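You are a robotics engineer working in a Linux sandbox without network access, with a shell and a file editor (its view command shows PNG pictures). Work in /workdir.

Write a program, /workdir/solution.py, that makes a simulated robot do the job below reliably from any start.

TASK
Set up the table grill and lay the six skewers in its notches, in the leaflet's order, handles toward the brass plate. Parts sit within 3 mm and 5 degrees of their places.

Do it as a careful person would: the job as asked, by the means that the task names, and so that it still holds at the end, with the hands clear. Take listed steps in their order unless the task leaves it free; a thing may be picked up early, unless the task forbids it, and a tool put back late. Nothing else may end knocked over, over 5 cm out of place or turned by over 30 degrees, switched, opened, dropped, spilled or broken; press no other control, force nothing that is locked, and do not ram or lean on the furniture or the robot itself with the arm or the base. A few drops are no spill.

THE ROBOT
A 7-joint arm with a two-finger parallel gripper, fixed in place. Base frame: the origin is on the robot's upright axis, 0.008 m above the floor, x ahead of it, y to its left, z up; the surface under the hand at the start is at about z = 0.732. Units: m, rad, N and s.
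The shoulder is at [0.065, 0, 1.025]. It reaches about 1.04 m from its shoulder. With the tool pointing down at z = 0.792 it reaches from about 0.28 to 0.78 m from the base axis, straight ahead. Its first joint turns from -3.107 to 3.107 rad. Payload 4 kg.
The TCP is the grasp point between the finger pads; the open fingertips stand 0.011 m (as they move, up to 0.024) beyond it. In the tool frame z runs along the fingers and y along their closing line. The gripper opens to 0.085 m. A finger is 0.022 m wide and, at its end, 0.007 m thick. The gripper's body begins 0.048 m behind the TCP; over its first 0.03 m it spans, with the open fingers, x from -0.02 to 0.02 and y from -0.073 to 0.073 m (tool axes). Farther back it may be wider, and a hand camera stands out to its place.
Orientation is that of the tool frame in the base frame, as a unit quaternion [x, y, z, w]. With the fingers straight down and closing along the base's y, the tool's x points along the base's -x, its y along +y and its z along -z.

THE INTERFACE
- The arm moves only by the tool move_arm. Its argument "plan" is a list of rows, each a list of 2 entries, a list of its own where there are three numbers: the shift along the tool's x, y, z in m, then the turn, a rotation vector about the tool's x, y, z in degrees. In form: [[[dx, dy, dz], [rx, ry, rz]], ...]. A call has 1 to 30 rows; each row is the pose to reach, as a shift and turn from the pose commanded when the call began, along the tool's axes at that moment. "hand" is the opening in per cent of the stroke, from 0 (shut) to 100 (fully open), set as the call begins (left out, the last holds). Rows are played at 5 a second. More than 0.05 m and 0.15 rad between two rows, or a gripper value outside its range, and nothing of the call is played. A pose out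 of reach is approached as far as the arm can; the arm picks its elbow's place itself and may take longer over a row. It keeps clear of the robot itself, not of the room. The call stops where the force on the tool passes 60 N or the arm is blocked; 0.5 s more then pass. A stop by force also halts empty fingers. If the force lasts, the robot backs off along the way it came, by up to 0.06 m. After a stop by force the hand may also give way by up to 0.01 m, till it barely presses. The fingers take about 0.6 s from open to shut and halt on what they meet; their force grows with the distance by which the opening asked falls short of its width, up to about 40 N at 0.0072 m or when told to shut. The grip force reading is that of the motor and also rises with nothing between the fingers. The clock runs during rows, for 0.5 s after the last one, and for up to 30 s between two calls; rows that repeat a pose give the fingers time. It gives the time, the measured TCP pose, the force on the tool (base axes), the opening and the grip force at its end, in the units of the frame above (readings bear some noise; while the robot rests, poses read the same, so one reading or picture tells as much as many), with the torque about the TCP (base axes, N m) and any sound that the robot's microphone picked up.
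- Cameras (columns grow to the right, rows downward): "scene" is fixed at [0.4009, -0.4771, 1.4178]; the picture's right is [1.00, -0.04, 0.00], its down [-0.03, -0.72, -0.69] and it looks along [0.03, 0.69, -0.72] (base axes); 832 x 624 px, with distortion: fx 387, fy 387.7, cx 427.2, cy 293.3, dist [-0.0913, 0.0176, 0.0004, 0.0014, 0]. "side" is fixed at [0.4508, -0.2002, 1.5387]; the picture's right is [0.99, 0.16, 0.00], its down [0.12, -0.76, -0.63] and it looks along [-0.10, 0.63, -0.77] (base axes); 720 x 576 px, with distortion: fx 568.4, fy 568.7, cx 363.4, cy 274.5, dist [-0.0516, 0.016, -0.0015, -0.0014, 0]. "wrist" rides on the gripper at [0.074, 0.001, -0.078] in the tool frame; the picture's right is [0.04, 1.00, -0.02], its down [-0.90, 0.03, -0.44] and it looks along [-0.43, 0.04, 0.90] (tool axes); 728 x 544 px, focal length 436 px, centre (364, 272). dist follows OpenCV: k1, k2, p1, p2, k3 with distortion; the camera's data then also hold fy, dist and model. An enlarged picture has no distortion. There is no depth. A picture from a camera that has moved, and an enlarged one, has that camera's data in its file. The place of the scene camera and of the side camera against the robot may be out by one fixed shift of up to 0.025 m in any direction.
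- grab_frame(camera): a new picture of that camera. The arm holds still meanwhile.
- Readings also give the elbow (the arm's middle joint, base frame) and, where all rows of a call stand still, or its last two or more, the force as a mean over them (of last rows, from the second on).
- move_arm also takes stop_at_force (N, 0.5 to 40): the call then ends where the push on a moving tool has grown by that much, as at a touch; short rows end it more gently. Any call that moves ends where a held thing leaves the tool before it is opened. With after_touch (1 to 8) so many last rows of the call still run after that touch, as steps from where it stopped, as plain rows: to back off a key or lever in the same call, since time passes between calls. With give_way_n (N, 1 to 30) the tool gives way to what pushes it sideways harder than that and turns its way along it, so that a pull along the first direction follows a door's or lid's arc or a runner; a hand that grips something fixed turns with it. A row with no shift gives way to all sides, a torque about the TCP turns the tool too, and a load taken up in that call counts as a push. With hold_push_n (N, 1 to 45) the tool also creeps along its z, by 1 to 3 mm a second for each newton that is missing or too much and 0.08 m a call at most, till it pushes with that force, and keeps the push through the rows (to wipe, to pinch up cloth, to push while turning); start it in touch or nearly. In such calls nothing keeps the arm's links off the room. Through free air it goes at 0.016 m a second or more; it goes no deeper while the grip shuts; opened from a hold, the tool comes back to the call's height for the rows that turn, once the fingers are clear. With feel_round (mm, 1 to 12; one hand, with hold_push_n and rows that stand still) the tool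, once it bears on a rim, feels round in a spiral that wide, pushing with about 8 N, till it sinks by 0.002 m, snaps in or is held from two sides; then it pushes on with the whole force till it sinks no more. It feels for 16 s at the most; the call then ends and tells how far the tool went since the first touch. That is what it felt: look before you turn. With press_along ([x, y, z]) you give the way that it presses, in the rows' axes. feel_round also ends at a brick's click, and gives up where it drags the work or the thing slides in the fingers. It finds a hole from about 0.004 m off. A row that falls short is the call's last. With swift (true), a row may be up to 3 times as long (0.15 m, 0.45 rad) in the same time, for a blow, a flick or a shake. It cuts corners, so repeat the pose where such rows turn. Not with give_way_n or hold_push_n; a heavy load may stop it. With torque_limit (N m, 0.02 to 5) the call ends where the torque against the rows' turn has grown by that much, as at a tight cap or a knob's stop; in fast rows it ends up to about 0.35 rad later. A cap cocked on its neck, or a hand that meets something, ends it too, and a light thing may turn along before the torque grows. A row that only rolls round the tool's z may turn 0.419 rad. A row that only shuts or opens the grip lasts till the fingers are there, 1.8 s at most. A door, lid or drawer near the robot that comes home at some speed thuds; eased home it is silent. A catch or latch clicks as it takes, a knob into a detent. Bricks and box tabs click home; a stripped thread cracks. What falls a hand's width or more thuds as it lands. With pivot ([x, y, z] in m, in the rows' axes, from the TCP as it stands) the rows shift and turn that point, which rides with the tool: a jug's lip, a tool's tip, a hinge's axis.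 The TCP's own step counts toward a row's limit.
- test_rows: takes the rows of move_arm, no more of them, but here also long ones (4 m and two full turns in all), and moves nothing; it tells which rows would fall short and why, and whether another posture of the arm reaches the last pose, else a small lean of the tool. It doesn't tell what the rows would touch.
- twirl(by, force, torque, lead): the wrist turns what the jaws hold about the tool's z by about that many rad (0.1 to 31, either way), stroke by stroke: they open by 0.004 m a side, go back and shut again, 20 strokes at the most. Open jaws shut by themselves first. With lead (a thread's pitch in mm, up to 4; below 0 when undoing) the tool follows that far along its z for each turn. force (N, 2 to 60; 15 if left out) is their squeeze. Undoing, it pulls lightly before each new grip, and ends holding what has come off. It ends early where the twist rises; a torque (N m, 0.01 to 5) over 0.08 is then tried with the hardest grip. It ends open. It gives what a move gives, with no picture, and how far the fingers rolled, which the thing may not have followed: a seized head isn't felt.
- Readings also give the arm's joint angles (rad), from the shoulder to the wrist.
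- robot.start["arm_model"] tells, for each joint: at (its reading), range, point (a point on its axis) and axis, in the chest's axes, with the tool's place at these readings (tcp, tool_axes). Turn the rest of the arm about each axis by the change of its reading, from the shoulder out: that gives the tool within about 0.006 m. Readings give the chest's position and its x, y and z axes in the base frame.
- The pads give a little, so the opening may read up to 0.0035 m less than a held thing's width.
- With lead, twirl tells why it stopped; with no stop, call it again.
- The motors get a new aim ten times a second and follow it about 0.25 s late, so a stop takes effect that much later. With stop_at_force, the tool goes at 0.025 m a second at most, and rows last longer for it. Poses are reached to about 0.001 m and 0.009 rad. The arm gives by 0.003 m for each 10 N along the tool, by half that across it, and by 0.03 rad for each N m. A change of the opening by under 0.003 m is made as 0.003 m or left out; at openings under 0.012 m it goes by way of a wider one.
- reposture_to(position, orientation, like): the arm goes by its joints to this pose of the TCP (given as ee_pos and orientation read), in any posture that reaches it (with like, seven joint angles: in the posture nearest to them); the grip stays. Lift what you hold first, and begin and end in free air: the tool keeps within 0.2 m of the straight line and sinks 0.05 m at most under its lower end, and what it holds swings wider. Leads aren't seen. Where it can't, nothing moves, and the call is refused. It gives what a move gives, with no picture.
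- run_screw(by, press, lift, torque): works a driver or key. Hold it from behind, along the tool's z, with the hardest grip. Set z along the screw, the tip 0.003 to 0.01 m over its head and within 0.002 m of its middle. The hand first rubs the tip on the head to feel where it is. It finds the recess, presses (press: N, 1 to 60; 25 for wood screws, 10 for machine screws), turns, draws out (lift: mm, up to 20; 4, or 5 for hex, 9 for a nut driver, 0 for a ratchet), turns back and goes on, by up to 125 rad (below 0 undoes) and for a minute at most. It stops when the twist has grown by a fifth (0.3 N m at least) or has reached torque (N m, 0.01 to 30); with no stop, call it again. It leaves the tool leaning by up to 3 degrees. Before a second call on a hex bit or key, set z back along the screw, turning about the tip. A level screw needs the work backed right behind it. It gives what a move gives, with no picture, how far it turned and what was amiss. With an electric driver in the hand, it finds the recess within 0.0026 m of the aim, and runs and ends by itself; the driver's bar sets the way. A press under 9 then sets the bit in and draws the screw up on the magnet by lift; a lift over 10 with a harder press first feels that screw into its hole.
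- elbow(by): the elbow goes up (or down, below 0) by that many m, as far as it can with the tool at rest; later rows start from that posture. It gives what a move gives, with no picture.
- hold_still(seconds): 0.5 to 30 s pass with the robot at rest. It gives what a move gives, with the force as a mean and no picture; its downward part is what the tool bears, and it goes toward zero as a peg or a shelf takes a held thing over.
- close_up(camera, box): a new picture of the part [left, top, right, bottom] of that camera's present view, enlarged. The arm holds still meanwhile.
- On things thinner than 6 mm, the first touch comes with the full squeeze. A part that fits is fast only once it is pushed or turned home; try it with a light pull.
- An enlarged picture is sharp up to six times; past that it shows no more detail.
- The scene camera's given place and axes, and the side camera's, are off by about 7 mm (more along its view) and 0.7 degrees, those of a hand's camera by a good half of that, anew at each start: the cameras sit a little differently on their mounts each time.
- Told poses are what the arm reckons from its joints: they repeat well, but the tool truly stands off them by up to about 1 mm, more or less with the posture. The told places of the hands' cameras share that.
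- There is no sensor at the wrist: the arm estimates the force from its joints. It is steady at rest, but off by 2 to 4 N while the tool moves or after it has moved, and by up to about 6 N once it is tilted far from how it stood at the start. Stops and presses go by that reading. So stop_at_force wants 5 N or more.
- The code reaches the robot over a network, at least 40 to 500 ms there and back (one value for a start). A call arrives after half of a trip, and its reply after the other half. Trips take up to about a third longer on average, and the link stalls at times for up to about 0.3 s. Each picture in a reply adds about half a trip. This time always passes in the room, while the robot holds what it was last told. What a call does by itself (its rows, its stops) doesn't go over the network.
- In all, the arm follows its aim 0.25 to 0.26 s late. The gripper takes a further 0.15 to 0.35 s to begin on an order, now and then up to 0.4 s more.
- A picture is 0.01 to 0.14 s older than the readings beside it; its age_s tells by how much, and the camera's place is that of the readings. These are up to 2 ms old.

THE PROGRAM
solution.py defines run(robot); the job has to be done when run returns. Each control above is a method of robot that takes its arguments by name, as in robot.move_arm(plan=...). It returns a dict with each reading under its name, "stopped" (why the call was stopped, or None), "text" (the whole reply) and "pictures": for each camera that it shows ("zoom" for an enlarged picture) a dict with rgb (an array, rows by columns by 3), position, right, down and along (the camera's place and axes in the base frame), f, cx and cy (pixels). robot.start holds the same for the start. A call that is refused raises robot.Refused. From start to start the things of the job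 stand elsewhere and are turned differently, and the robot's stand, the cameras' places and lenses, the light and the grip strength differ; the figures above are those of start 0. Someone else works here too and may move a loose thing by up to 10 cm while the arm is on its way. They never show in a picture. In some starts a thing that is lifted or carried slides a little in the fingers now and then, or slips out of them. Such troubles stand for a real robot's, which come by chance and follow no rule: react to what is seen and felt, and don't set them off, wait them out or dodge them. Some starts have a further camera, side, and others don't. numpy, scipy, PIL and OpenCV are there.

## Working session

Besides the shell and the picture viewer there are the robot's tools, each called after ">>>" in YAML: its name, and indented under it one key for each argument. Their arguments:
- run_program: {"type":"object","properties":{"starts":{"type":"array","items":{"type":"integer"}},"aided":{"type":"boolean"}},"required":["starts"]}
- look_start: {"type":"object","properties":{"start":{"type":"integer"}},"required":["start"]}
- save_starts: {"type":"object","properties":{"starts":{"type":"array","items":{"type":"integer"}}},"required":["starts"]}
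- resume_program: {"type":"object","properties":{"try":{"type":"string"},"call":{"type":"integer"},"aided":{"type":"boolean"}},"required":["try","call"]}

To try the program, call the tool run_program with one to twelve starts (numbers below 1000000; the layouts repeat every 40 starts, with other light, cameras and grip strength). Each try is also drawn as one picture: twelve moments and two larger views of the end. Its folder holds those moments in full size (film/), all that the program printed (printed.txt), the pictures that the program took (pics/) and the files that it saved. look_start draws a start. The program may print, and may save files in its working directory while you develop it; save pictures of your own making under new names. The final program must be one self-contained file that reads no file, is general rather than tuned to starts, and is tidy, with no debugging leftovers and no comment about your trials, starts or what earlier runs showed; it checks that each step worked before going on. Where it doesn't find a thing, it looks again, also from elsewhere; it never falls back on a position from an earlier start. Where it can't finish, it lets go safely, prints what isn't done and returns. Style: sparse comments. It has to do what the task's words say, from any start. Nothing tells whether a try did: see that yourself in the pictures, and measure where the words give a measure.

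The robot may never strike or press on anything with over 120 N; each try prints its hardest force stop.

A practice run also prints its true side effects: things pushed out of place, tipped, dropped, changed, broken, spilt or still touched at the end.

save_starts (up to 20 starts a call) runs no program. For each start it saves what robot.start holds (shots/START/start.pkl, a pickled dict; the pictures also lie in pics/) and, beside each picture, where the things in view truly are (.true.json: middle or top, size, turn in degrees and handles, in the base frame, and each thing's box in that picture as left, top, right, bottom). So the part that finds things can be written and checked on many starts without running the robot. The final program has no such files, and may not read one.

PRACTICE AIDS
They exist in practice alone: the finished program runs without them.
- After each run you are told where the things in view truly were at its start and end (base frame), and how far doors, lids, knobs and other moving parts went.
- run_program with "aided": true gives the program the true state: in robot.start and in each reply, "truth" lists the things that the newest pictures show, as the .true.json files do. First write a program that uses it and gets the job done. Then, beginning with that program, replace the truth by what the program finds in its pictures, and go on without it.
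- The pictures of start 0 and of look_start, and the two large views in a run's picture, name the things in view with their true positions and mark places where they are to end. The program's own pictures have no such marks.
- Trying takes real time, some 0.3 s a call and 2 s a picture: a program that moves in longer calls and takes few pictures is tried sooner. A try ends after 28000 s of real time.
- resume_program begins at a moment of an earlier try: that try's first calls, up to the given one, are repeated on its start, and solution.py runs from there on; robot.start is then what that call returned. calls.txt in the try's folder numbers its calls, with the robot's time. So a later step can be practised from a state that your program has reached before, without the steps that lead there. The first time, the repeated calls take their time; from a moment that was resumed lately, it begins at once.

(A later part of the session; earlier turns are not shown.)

View /workdir/view/a.jpg

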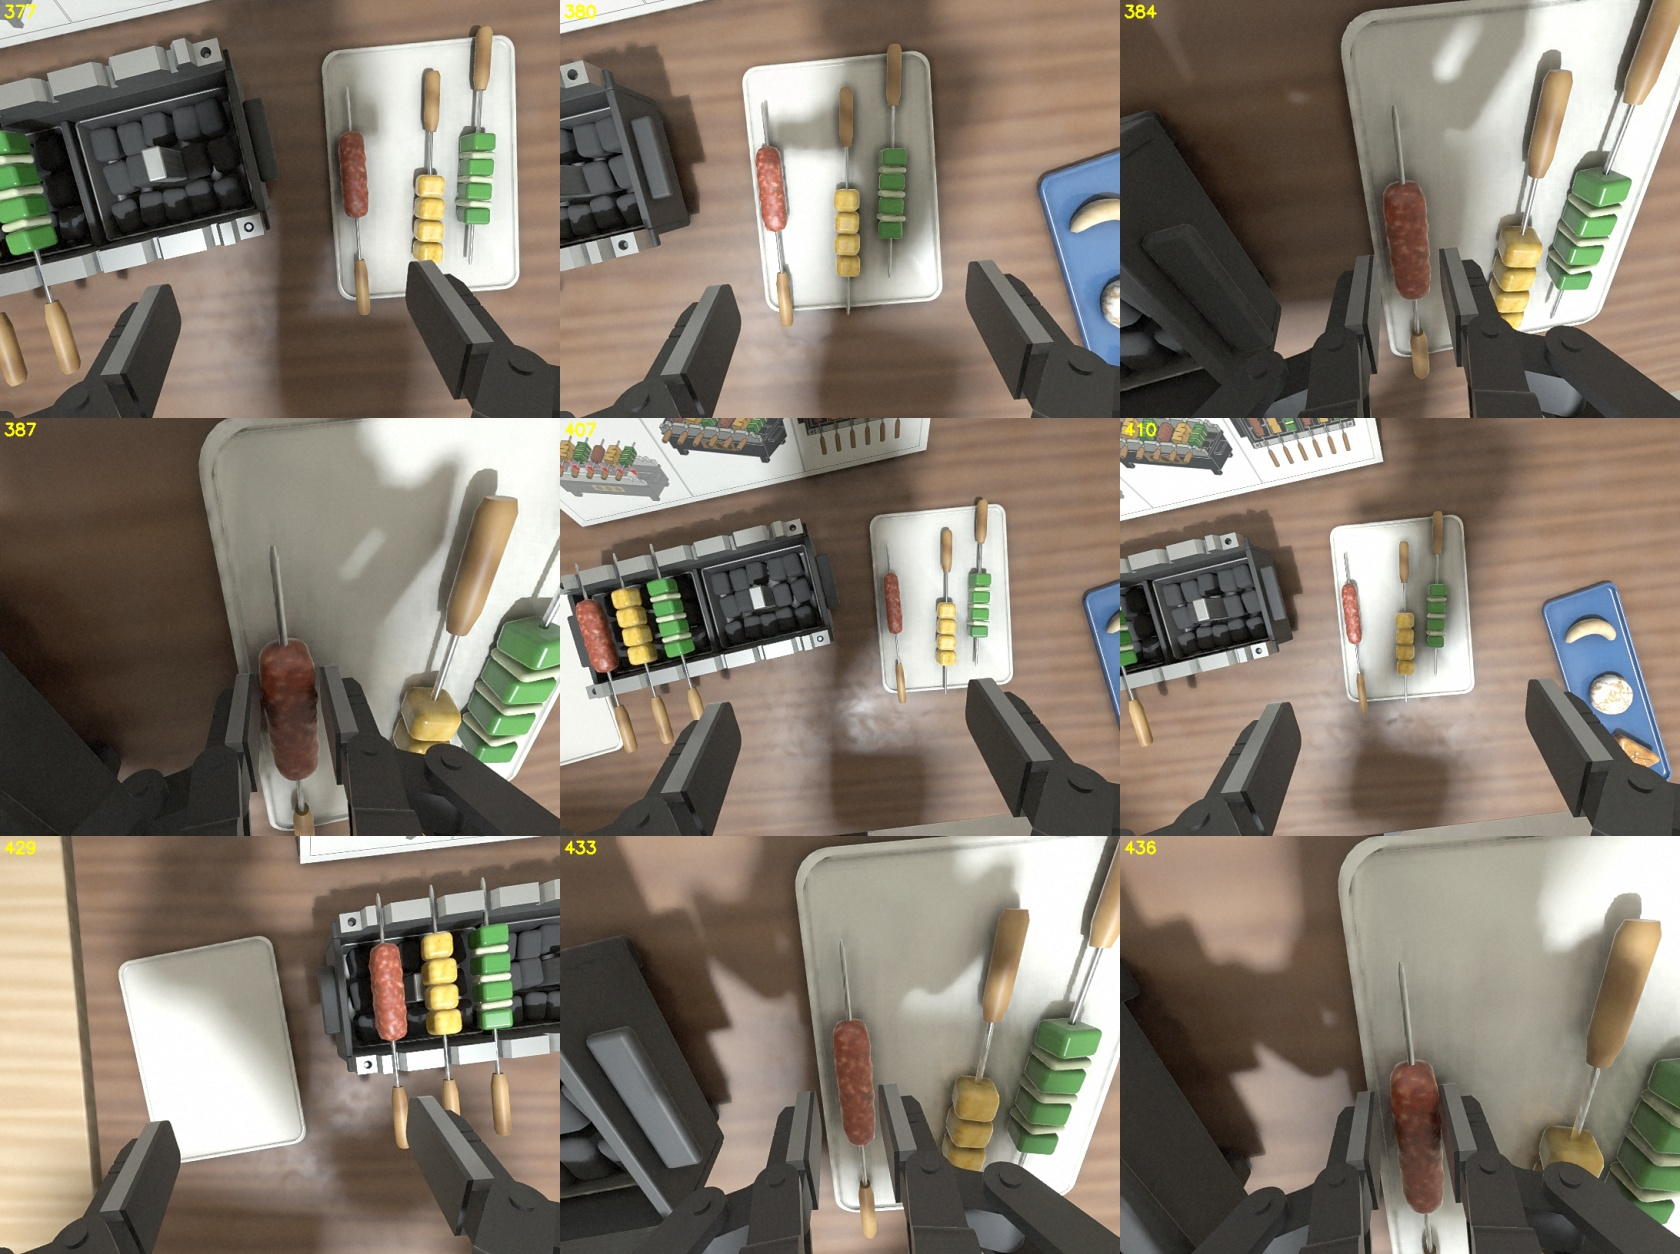

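```bash
cd /workdir && wc -l src/*.py
```

```text
   80 src/00_head.py
  146 src/10_shapes.py
  218 src/20_vision.py
  139 src/30_detect.py
  183 src/40_arm.py
  292 src/50_scene.py
   99 src/60_grasp.py
  165 src/65_transfer.py
  139 src/70_job.py
 1461 total
```

```bash
cd /workdir && cat src/00_head.py src/10_shapes.py src/20_vision.py
```

```text
"""Set up the table grill: two baskets, two rails, then six skewers in the leaflet's order."""
import contextlib
import functools
import itertools
from collections import namedtuple

import cv2
import numpy as np
from scipy import fft, ndimage
from scipy.optimize import least_squares
from scipy.sparse import coo_matrix
from scipy.sparse.csgraph import connected_components
from scipy.spatial.transform import Rotation

MM = 0.001
DEG = np.pi / 180
UP = np.array([0.0, 0.0, 1.0])


class Trouble(Exception):
    """A step did not work out."""


# ---------------------------------------------------------------- poses (4 x 4 matrices)

def wrap(angle):
    return (angle + np.pi) % (2 * np.pi) - np.pi


def either_way(*amounts):
    return [0] + [side * amount for amount in amounts for side in (1, -1)]


def unit(v):
    return v / np.maximum(np.linalg.norm(v, axis=-1, keepdims=True), 1e-12)


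def heading(angle):
    return np.array([np.cos(angle), np.sin(angle), 0.0])


def frame(shift=(0, 0, 0), turn=(0, 0, 0), pivot=(0, 0, 0)):
    axes = Rotation.from_rotvec(turn).as_matrix()
    pose = np.zeros(axes.shape[:-2] + (4, 4)) + np.eye(4)
    pose[..., :3, :3], pose[..., :3, 3] = axes, np.add(shift, pivot) - axes @ pivot
    return pose


def inverse(pose):
    return np.linalg.inv(pose)


def apply(pose, points):
    return np.asarray(points, float) @ pose[:3, :3].T + pose[:3, 3]


def turn_of(pose):
    return Rotation.from_matrix(pose[:3, :3]).as_rotvec()


def yaw_of(pose):
    return np.arctan2(pose[1, 0], pose[0, 0])


def raised(pose, height):
    return frame(UP * height) @ pose


def drawn_back(tool, distance):
    return tool @ frame(-UP * distance)


def apart(a, b):
    """Distance and angle between two poses."""
    step = inverse(a) @ b
    return np.linalg.norm(step[:3, 3]), np.linalg.norm(turn_of(step))


HALF_TURN = frame(turn=UP * np.pi)


# ---------------------------------------------------------------- the parts, in mm at nominal size

RIM, FLOOR, PIN_TOP = 74.7, 26.0, 86.2
PIN_X, PIN_Y, BAY_X = 121.7, 56.9, 65.7
RAIL_TOP, NOTCH_FLOOR, NOTCH_PITCH = 26.0, 16.0, 40.0
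BASKET_RIM, TAB_TOP = 26.2, 49.7
FOOD_R, HANDLE_R, ROD_R, PLATE_FLOOR, PLATE_RIM = 10.5, 5.9, 1.6, 4.3, 6.3
NOTCHES = (np.arange(6) - 2.5) * NOTCH_PITCH


def edge(a, b, count, weight=1.0, ridge=0, radius=0.0, lip=0.0):
    """Samples on a straight edge, on the outline of a rod of some radius, or on the lip of a rod's end."""
    a, b = np.array(a, float), np.array(b, float)
    along = (np.arange(count)[:, None] + 0.5) / count
    return np.c_[a + along * (b - a), np.tile([*unit(b - a), weight, ridge, radius, lip], (count, 1))]


def arc(centre, radius, degrees, weight=1.0):
    return np.array([[*(centre + radius * heading(a * DEG)), *heading((a + 90) * DEG), weight, 0, 0, 0]
                     for a in degrees])


def mirrored(edges):
    return np.vstack([np.vstack(edges) * [x, y, 1, x, y, 1, 1, 1, 1, 1] for x in (1, -1) for y in (1, -1)])


class Shape:
    """Edges seen from above, boxes of known tone (x0, x1, half width, sign) and solid boxes."""

    def __init__(self, name, edges, levels, tone, patches, solids, turns):
        self.name, self.levels, self.tone, self.patches, self.turns = name, levels, tone, patches, turns
        self.points, self.tangents = edges[:, :3] * MM, edges[:, 3:6]
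        self.weights, self.ridge = edges[:, 6], edges[:, 7] > 0
        self.radius, self.lip = edges[:, 8] * MM, edges[:, 9] * MM
        self.solids = np.array(solids, float) * MM


def grill_shape(rails=()):
    """The grill, with a rail on its rim at each of these y."""
    edges = mirrored([edge((0, 63.5, RIM), (132, 63.5, RIM), 20), edge((134.3, 32, RIM), (134.3, 62, RIM), 8),
                      edge((134.3, 0, RIM), (134.3, 28, RIM), 4, 0.3), edge((0, 50.1, RIM), (126, 50.1, RIM), 12, 0.5),
                      edge((128.7, 0, RIM), (128.7, 48, RIM), 8, 0.5), edge((149.4, 0, 66), (149.4, 28, 66), 6),
                      edge((140, 29.8, 66), (148, 29.8, 66), 2),
                      arc(np.array([PIN_X, PIN_Y, PIN_TOP - 0.5]), 2.9, range(0, 360, 45), 0.5)])
    for y in rails:
        edges = np.vstack([edges[np.abs(edges[:, 1] - y) > 8], rail_edges() + np.r_[0, y, RIM, np.zeros(7)]])
    return Shape("grill", edges, (RIM, 66, RIM + RAIL_TOP)[:2 + bool(rails)], "dark",
                 [(-130, 130, 60, 1), (-150, 150, 85, -1)],
                 [((-134, -64, 0), (134, 64, FLOOR)), ((-134, 50, 0), (134, 64, RIM)), ((-134, -64, 0), (134, -50, RIM)),
                  ((128, -64, 0), (134, 64, RIM)), ((-134, -64, 0), (-128, 64, RIM)),
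                  ((134, -30, 55), (150, 30, 67)), ((-150, -30, 55), (-134, 30, 67))], 180)


def basket_shape():
    edges = [edge((46.9, 0, BASKET_RIM), (46.9, 55, BASKET_RIM), 12, ridge=1),
             edge((0, 59.9, BASKET_RIM), (42, 59.9, BASKET_RIM), 10, ridge=1),
             edge((12, 0, TAB_TOP - 1), (12, 5, TAB_TOP - 1), 2, 0.4),
             edge((0, 7, TAB_TOP - 1), (10, 7, TAB_TOP - 1), 3, 0.4)]
    return Shape("basket", mirrored(edges), (BASKET_RIM, TAB_TOP - 1), "dark",
                 [(-43, 43, 56, 1), (-65, 65, 78, -1)],
                 [((-48, -61, 0), (48, 61, 28)), ((-12, -7, 0), (12, 7, 50))], 180)


def rail_edges():
    top, low = RAIL_TOP, NOTCH_FLOOR
    edges = [arc(np.array([PIN_X, 0, low]), 3.5, range(15, 150, 30)), edge((131, 0, low), (131, 6, low), 3, 1.5),
             edge((119, 7, low), (130, 7, low), 3)]
    for i in range(4):
        a = max(0.0, (i - 0.5) * NOTCH_PITCH + 5.8)
        b = min(113.0, (i + 0.5) * NOTCH_PITCH - 5.8)
        edges += [edge((a + 0.5, 7, top), (b - 0.5, 7, top), int((b - a) / 4.5))]
        edges += [edge((x, 0, top), (x, 6, top), 2) for x in (a, b) if x]
    return mirrored(edges)


def rail_shape():
    return Shape("rail", rail_edges(), (RAIL_TOP, NOTCH_FLOOR), "grey", [(-113, 113, 6, 1), (-113, 113, 16, -1)],
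                 [((-131, -7, 0), (131, 7, RAIL_TOP))], 180)


def fallen_rail_shape():
    """A rail on its side: the origin is its middle, and the teeth point along y."""
    notch = [(-5.8, 13), (-2.1, 8), (-2.1, 3), (2.1, 3), (2.1, 8), (5.8, 13)]
    half = [(0, 13), *[(x + dx, y) for x in NOTCHES[3:] for dx, y in notch],
            (113, 13), (114.5, 3), (131, 3), (131, -13), (0, -13)]
    edges = [edge((side * x0, y0, 7), (side * x1, y1, 7), int(np.ceil(np.hypot((x1 - x0) / 9, (y1 - y0) / 4))))
             for (x0, y0), (x1, y1) in zip(half, half[1:]) for side in (1, -1)]
    return Shape("rail", np.vstack(edges), (7,), "grey", [(-113, 113, 12, 1), (-113, 113, 22, -1)],
                 [((-131, -13, -7), (131, 13, 7))], 360)


def skewer_shape():
    """The origin is the middle of the food; x runs from the handle to the tip."""
    edges = []
    for a, b, radius, count, weight in ((-120, -88, HANDLE_R, 10, 1), (-73, -43, ROD_R, 6, 0.6),
                                        (-34, 34, FOOD_R, 16, 0.6), (43, 68, ROD_R, 5, 0.5)):
        edges += [edge((a, 0, 0), (b, 0, 0), count, weight, radius=side * radius) for side in (1, -1)]
    edges += [edge((-127, -2.5, 0), (-127, 2.5, 0), 4, 1.5, lip=2.5)]
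    for side in (1, -1):
        edges += [edge((-76.9, side * 1.6, 0), (-76.9, side * 3.2, 0), 2, 1.5, lip=-2)]
        edges += [edge((38.6 * end, side * 2.5, 0), (38.6 * end, side * 5.5, 0), 2, lip=-6 * end) for end in (1, -1)]
    return Shape("skewer", np.vstack(edges), (0,), "food", [(-36, 36, 8, 1), (-50, 50, 19, -1)],
                 [((-39, -11, -11), (39, 11, 11)), ((-126, -6, -6), (-76, 6, 6)), ((-76, -2, -2), (76, 2, 2))], 360)


def leaflet_shape():
    """The leaflet's drawing of the finished grill from above, with the whole sheet as its solid."""
    edges = [mirrored([edge((0, 63.5, 0), (132, 63.5, 0), 14), edge((134.3, 32, 0), (134.3, 62, 0), 5),
                       edge((149.4, 0, 0), (149.4, 28, 0), 5)])]
    for x in NOTCHES:
        edges += [edge((x + side * HANDLE_R, -122, 0), (x + side * HANDLE_R, -86, 0), 5) for side in (1, -1)]
        edges += [edge((x + side * FOOD_R, -32, 0), (x + side * FOOD_R, 32, 0), 5, 0.5) for side in (1, -1)]
    return Shape("leaflet", np.vstack(edges), (0,), "food", [(-110, 110, 35, 1), (-150, 150, 60, -1)],
                 [((-860, -190, -100), (200, 590, 0))], 360)


GRILL, LEAFLET = grill_shape(), leaflet_shape()
BASKET, RAIL, FALLEN_RAIL, SKEWER = basket_shape(), rail_shape(), fallen_rail_shape(), skewer_shape()


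class Thing:
    def __init__(self, shape, pose, scale, support=0.0, seen=0.0, kind=None):
        self.shape, self.pose, self.scale = shape, pose, scale
        self.support, self.seen, self.kind = support, seen, kind or shape.name

    @property
    def place(self):
        return self.pose[:3, 3]

    def at(self, pose):
        return Thing(self.shape, pose, self.scale, self.support, self.seen, self.kind)

    def point(self, millimetres):
        return apply(self.pose, np.asarray(millimetres) * MM * self.scale)

    def boxes(self):
        return [apply(self.pose, np.array(list(itertools.product(*box.T))) * self.scale) for box in self.shape.solids]

    def distance(self, points):
        """How far points are from this thing's solid boxes; negative inside."""
        local = apply(inverse(self.pose), points)[..., None, :]
        low, high = self.shape.solids[:, 0] * self.scale, self.shape.solids[:, 1] * self.scale
        gap = np.maximum(low - local, local - high)
        return (np.linalg.norm(np.maximum(gap, 0), axis=-1) + np.minimum(gap.max(-1), 0)).min(-1)


# ---------------------------------------------------------------- pictures

STROKE = 0.085


def fingertip(opening):
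    """How far the fingertips stand beyond the TCP."""
    return np.sqrt(0.0575 ** 2 - (opening / 2 - 0.0056) ** 2) - 0.033


def finger_hulls(opening):
    """Corners of the convex pieces of both fingers, in tool axes."""
    half, tip = opening / 2, fingertip(opening)
    pad = [(0.012, half - 0.0005, tip + 0.001), (0.012, half + 0.009, tip + 0.001),
           (0.012, half - 0.0005, tip - 0.04), (0.012, half + 0.016, tip - 0.04)]
    knuckle = [(0.014, half + 0.002, tip - 0.036), (0.014, half + 0.018, tip - 0.034),
               (0.015, half + 0.033, tip - 0.047), (0.015, 0.063 + half / 4, -0.062 - half / 2),
               (0.021, half + 0.001, tip - 0.042), (0.021, 0.004, -0.08)]
    return [np.array([(sx * x, sy * y, z) for x, y, z in piece for sx in (1, -1)])
            for piece in (pad, knuckle) for sy in (1, -1)]


def sample(image, pixels):
    flat = np.nan_to_num(pixels.reshape(len(pixels), -1, 2)).clip(-1e4, 1e4).astype(np.float32)
    values = cv2.remap(image, flat, None, cv2.INTER_LINEAR, borderMode=cv2.BORDER_REPLICATE)
    return values.reshape(pixels.shape[:-1] + image.shape[2:])


def camera_pose(picture):
    axes = np.column_stack([picture["right"], picture["down"], picture["along"]])
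    return frame(picture["position"], Rotation.from_matrix(axes).as_rotvec())


class View:
    """A wrist picture. Its tones are log brightness, red over green, and green over blue."""

    def __init__(self, picture, tool, opening, correction):
        self.rgb, self.told_f = np.asarray(picture["rgb"]), picture["f"]
        self.centre = np.array([picture["cx"], picture["cy"]]) - 0.5
        self.told, self.tool, self.opening = camera_pose(picture), tool, opening
        logs = np.log(self.rgb.astype(np.float32) + 12)
        self.tones = logs @ np.float32([[1 / 3, 1, 0], [1 / 3, -1, 1], [1 / 3, 0, -1]])
        self.correct(correction)

    def correct(self, correction):
        error = np.zeros(7) if correction is None else correction
        self.pose, self.f = self.told @ frame(error[:3], error[3:6]), self.told_f * (1 + error[6])
        self.clear = np.zeros(self.rgb.shape[:2], np.float32)
        self.clear[4:-4, 4:-4] = 1
        for hull in finger_hulls(self.opening):
            self.hide(apply(self.tool, hull), 45 if correction is None else 7)

    def hide(self, corners, border=7):
        outline = cv2.convexHull(self.project(corners).clip(-5000, 5000).astype(np.int32))
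        cv2.fillConvexPoly(self.clear, outline, 0)
        cv2.polylines(self.clear, [outline], True, 0, border)

    def project(self, points):
        local = (points - self.pose[:3, 3]) @ self.pose[:3, :3]
        return local[..., :2] / np.maximum(local[..., 2:], 0.005) * self.f + self.centre

    def rays(self, pixels):
        return unit(np.c_[(pixels - self.centre) / self.f, np.ones(len(pixels))] @ self.pose[:3, :3].T)

    def shows(self, points):
        return sample(self.clear, self.project(points)) > 0.99


def landmarks(view):
    keys, codes = cv2.SIFT_create(2000, 3, 0.015, 10, 1.6, True).detectAndCompute(
        cv2.cvtColor(view.rgb, cv2.COLOR_RGB2GRAY), view.clear.astype(np.uint8))
    if len(keys) < 3:
        return np.zeros((0, 2)), np.zeros((0, 128))
    return np.array([key.pt for key in keys]), np.sqrt(codes / codes.sum(1, keepdims=True))


def link_landmarks(views, marks, tolerance):
    """Landmarks seen in three views or more: the track, view and pixel of each sighting."""
    first = np.cumsum([0] + [len(pixels) for pixels, _ in marks])
    rays = [view.rays(pixels) for view, (pixels, _) in zip(views, marks)]
    links = [np.zeros((2, 0), int)]
    for i, j in itertools.combinations(np.flatnonzero(np.diff(first)), 2):
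        base = views[j].pose[:3, 3] - views[i].pose[:3, 3]
        alike = (marks[i][1] @ marks[j][1].T) * (np.abs(unit(np.cross(base, rays[i])) @ rays[j].T) < tolerance)
        best, top = alike.argmax(1), np.partition(alike, -2, axis=1)
        a = np.flatnonzero((alike.argmax(0)[best] == np.arange(len(best))) & (top[:, -1] > 0.88)
                           & (1 - top[:, -1] < 0.7 * (1 - top[:, -2])))
        b = best[a]
        across = np.cross(rays[i][a], rays[j][b])
        depth = (np.cross(base, rays[j][b]) * across).sum(1) / ((across ** 2).sum(1) + 1e-12)
        near = (depth > 0.15) & (depth < 1.2)
        links.append(np.array([a[near] + first[i], b[near] + first[j]]))
    links = np.hstack(links)
    count, track = connected_components(coo_matrix((np.ones(links.shape[1]), tuple(links)), (first[-1],) * 2), False)
    which = np.repeat(np.arange(len(views)), np.diff(first))
    table = np.zeros((count, len(views)), int)
    np.add.at(table, (track, which), 1)
    good = ((table.max(1) == 1) & (table.sum(1) >= 3))[track]
    return track[good], which[good], np.vstack([pixels for pixels, _ in marks])[good]


def adjust_bundle(views, track, which, pixels, correction, spreads):
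    told = np.array([view.told for view in views])

    def triangulate(x):
        slopes = (pixels - views[0].centre) / (views[0].told_f * (1 + x[6]))
        cameras = (told @ frame(x[:3], x[3:6]))[which]
        axes, eye = cameras[:, :3, :3], cameras[:, :3, 3]
        ray = unit(np.einsum("nij,nj->ni", axes, np.c_[slopes, np.ones(len(slopes))]))
        weight = np.ones(len(ray))
        for _ in range(2):
            flat = (np.eye(3) - ray[:, :, None] * ray[:, None, :]) * weight[:, None, None]
            left, right = np.zeros((track.max() + 1, 3, 3)), np.zeros((track.max() + 1, 3, 1))
            np.add.at(left, track, flat)
            np.add.at(right, track, flat @ eye[..., None])
            points = np.linalg.solve(left + 1e-9 * np.eye(3), right)[..., 0]
            weight = 1 / ((points[track] - eye) ** 2).sum(1)
        local = np.einsum("nij,ni->nj", axes, points[track] - eye)
        return points, (local[:, :2] / local[:, 2:] - slopes) * views[0].told_f

    for spread in spreads:
        kept, track = np.unique(track, return_inverse=True)
        if len(kept) < 20:
            raise Trouble("too few landmarks to calibrate the hand camera")
        correction = least_squares(lambda x: triangulate(x)[1].ravel(), correction, loss="cauchy",
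                                   f_scale=spread, x_scale=MM, max_nfev=15).x
        points, errors = triangulate(correction)
        worst = np.zeros(len(points))
        np.maximum.at(worst, track, np.linalg.norm(errors, axis=1))
        keep = worst[track] < 3 * spread
        track, which, pixels = track[keep], which[keep], pixels[keep]
    return correction, points[worst < 1]


def calibrate(views):
    """The camera's error (shift, turn, focal length) that makes all views agree, and the landmarks' places."""
    marks, correction = [landmarks(view) for view in views], np.zeros(7)
    for tolerance, spreads in ((0.08, (4, 1, 0.5)), (0.006, (0.6, 0.4, 0.4))):
        correction, points = adjust_bundle(views, *link_landmarks(views, marks, tolerance), correction, spreads)
        for view in views:
            view.correct(correction)
    return correction, points


# ---------------------------------------------------------------- fitting a shape to the edges in pictures

EDGE_GAIN = {"skewer": (0.6, 1.5, 1.5)}
LEEWAY_UNITS = np.array([MM, MM, MM, DEG, DEG, DEG, 0.01])


def outline(view, thing, poses):
    """The edge samples of a thing at each of these poses: their places, pixels and directions in the picture."""
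    shape, eye, axes = thing.shape, view.pose[:3, 3], poses[..., :3, :3].swapaxes(-1, -2)
    points, tangents = shape.points * thing.scale @ axes + poses[..., None, :3, 3], shape.tangents @ axes
    if shape.radius.any():
        facing = np.sign(((eye - points) * axes[..., :1, :]).sum(-1, keepdims=True))
        points += thing.scale * (unit(np.cross(tangents, points - eye)) * shape.radius[:, None]
                                 + facing * axes[..., 2:, :] * shape.lip[:, None])
    pixels = view.project(points)
    return points, pixels, unit(view.project(points + tangents * MM) - pixels)


def match_edges(view, thing, reach):
    """For each edge sample: its place, the picture's normal there, how far off the edge is, how clear it is."""
    shape, eye = thing.shape, view.pose[:3, 3]
    points, pixels, along = outline(view, thing, thing.pose)
    normal = along[:, ::-1] * [1, -1]
    per_pixel = np.maximum((points - eye) @ view.pose[:3, 2], 0.03) / view.f
    shown = sample(view.clear, pixels) > 0.99
    span = np.clip(reach / per_pixel, 1.5, 40)[:, None]
    steps = np.arange(-2 * int(span.max()) - 10, 2 * int(span.max()) + 11) / 2
    line = pixels[:, None] + steps[:, None] * normal[:, None]
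    profile = np.mean([sample(view.tones, line + along[:, None] * side) for side in (-2, -1, 0, 1, 2)], axis=0)
    slope = ndimage.gaussian_filter1d(profile, 1.7, axis=1, order=1) * EDGE_GAIN.get(shape.name, (1, 1.3, 1.3))
    strength = 2 * np.linalg.norm(slope, axis=2)
    if shape.ridge.any():
        width = np.clip(1.6 * MM / np.median(per_pixel), 2, 8)
        bright = profile[shape.ridge, :, 0]
        crest = ndimage.gaussian_filter1d(bright, width, axis=1) - ndimage.gaussian_filter1d(bright, 1.6 * width, axis=1)
        strength[shape.ridge] = np.maximum(crest, 0)
    peak = (strength >= np.roll(strength, 1, 1)) & (strength > np.roll(strength, -1, 1)) & (np.abs(steps) <= span)
    merit = (peak & (sample(view.clear, line) > 0.99)) * strength / (strength + 0.08) * np.exp(-0.8 * (steps / span) ** 2)
    rows, best = np.arange(len(points)), merit.argmax(1)
    clarity = (1 - 1 / (1 + (strength[rows, best] / 0.03) ** 2)) * (merit[rows, best] > 0) * shown
    if shape.tone != "food":
        # Glare on metal spreads: the true edge is where the brightness itself, not its log, changes fastest.
        strength *= np.exp(1.3 * ndimage.gaussian_filter1d(profile[..., 0], 1.7, axis=1))
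        best = (strength * (np.abs(steps - steps[best, None]) <= 1)).argmax(1)
    best = best.clip(1, len(steps) - 2)
    a, b, c = (strength[rows, best + i] for i in (-1, 0, 1))
    offset = (steps[best] + np.clip(0.25 * (a - c) / np.minimum(a - 2 * b + c, -1e-9), -0.5, 0.5)) * per_pixel
    direction = np.c_[normal, -((pixels - view.centre) * normal).sum(1) / view.f] @ view.pose[:3, :3].T
    return points, direction, offset, clarity, shown, np.hypot(0.5 * per_pixel, 0.25 * MM)


def fit(views, guess, leeway, reach=4 * MM, pivot=(0, 0, 0)):
    """Refine a thing's pose. Leeway: its x, y, z (mm), turns about them (degrees) and size (per cent)."""
    leeway = np.maximum(leeway * LEEWAY_UNITS, 1e-7)
    thing, change, weights = guess.at(guess.pose), np.zeros(7), guess.shape.weights
    for span in [reach, *np.geomspace(reach, MM, 5)]:
        matches = [match_edges(view, thing, span) for view in views]
        points, direction, offset, clarity, shown, noise = (np.concatenate(part) for part in zip(*matches))
        local, direction = apply(inverse(thing.pose), points), direction @ thing.pose[:3, :3]
        jacobian = np.c_[direction, np.cross(local - pivot, direction), (local * direction).sum(1)]
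        share, step = np.tile(weights, len(views)), np.zeros(7)
        for soft in (span, span / 2, span / 4, span / 4):
            miss = offset - jacobian @ step
            weight = 0.25 * share * clarity / noise ** 2 / (1 + miss ** 2 / (soft ** 2 + noise ** 2)) ** 2
            step = np.linalg.solve(jacobian.T @ (jacobian * weight[:, None]) + np.diag(leeway ** -2),
                                   jacobian.T @ (weight * offset) - change / leeway ** 2)
        change += step
        thing.pose, thing.scale = thing.pose @ frame(step[:3], step[3:6], pivot), thing.scale * (1 + step[6])
    agree = clarity * np.exp(-0.5 * ((offset - jacobian @ step) / (2 * noise)) ** 2)
    thing.support = (share * agree).sum() / max((share * shown).sum(), 1e-9)
    thing.seen = (weights * shown.reshape(len(views), -1).any(0)).sum() / weights.sum()
    return thing
```

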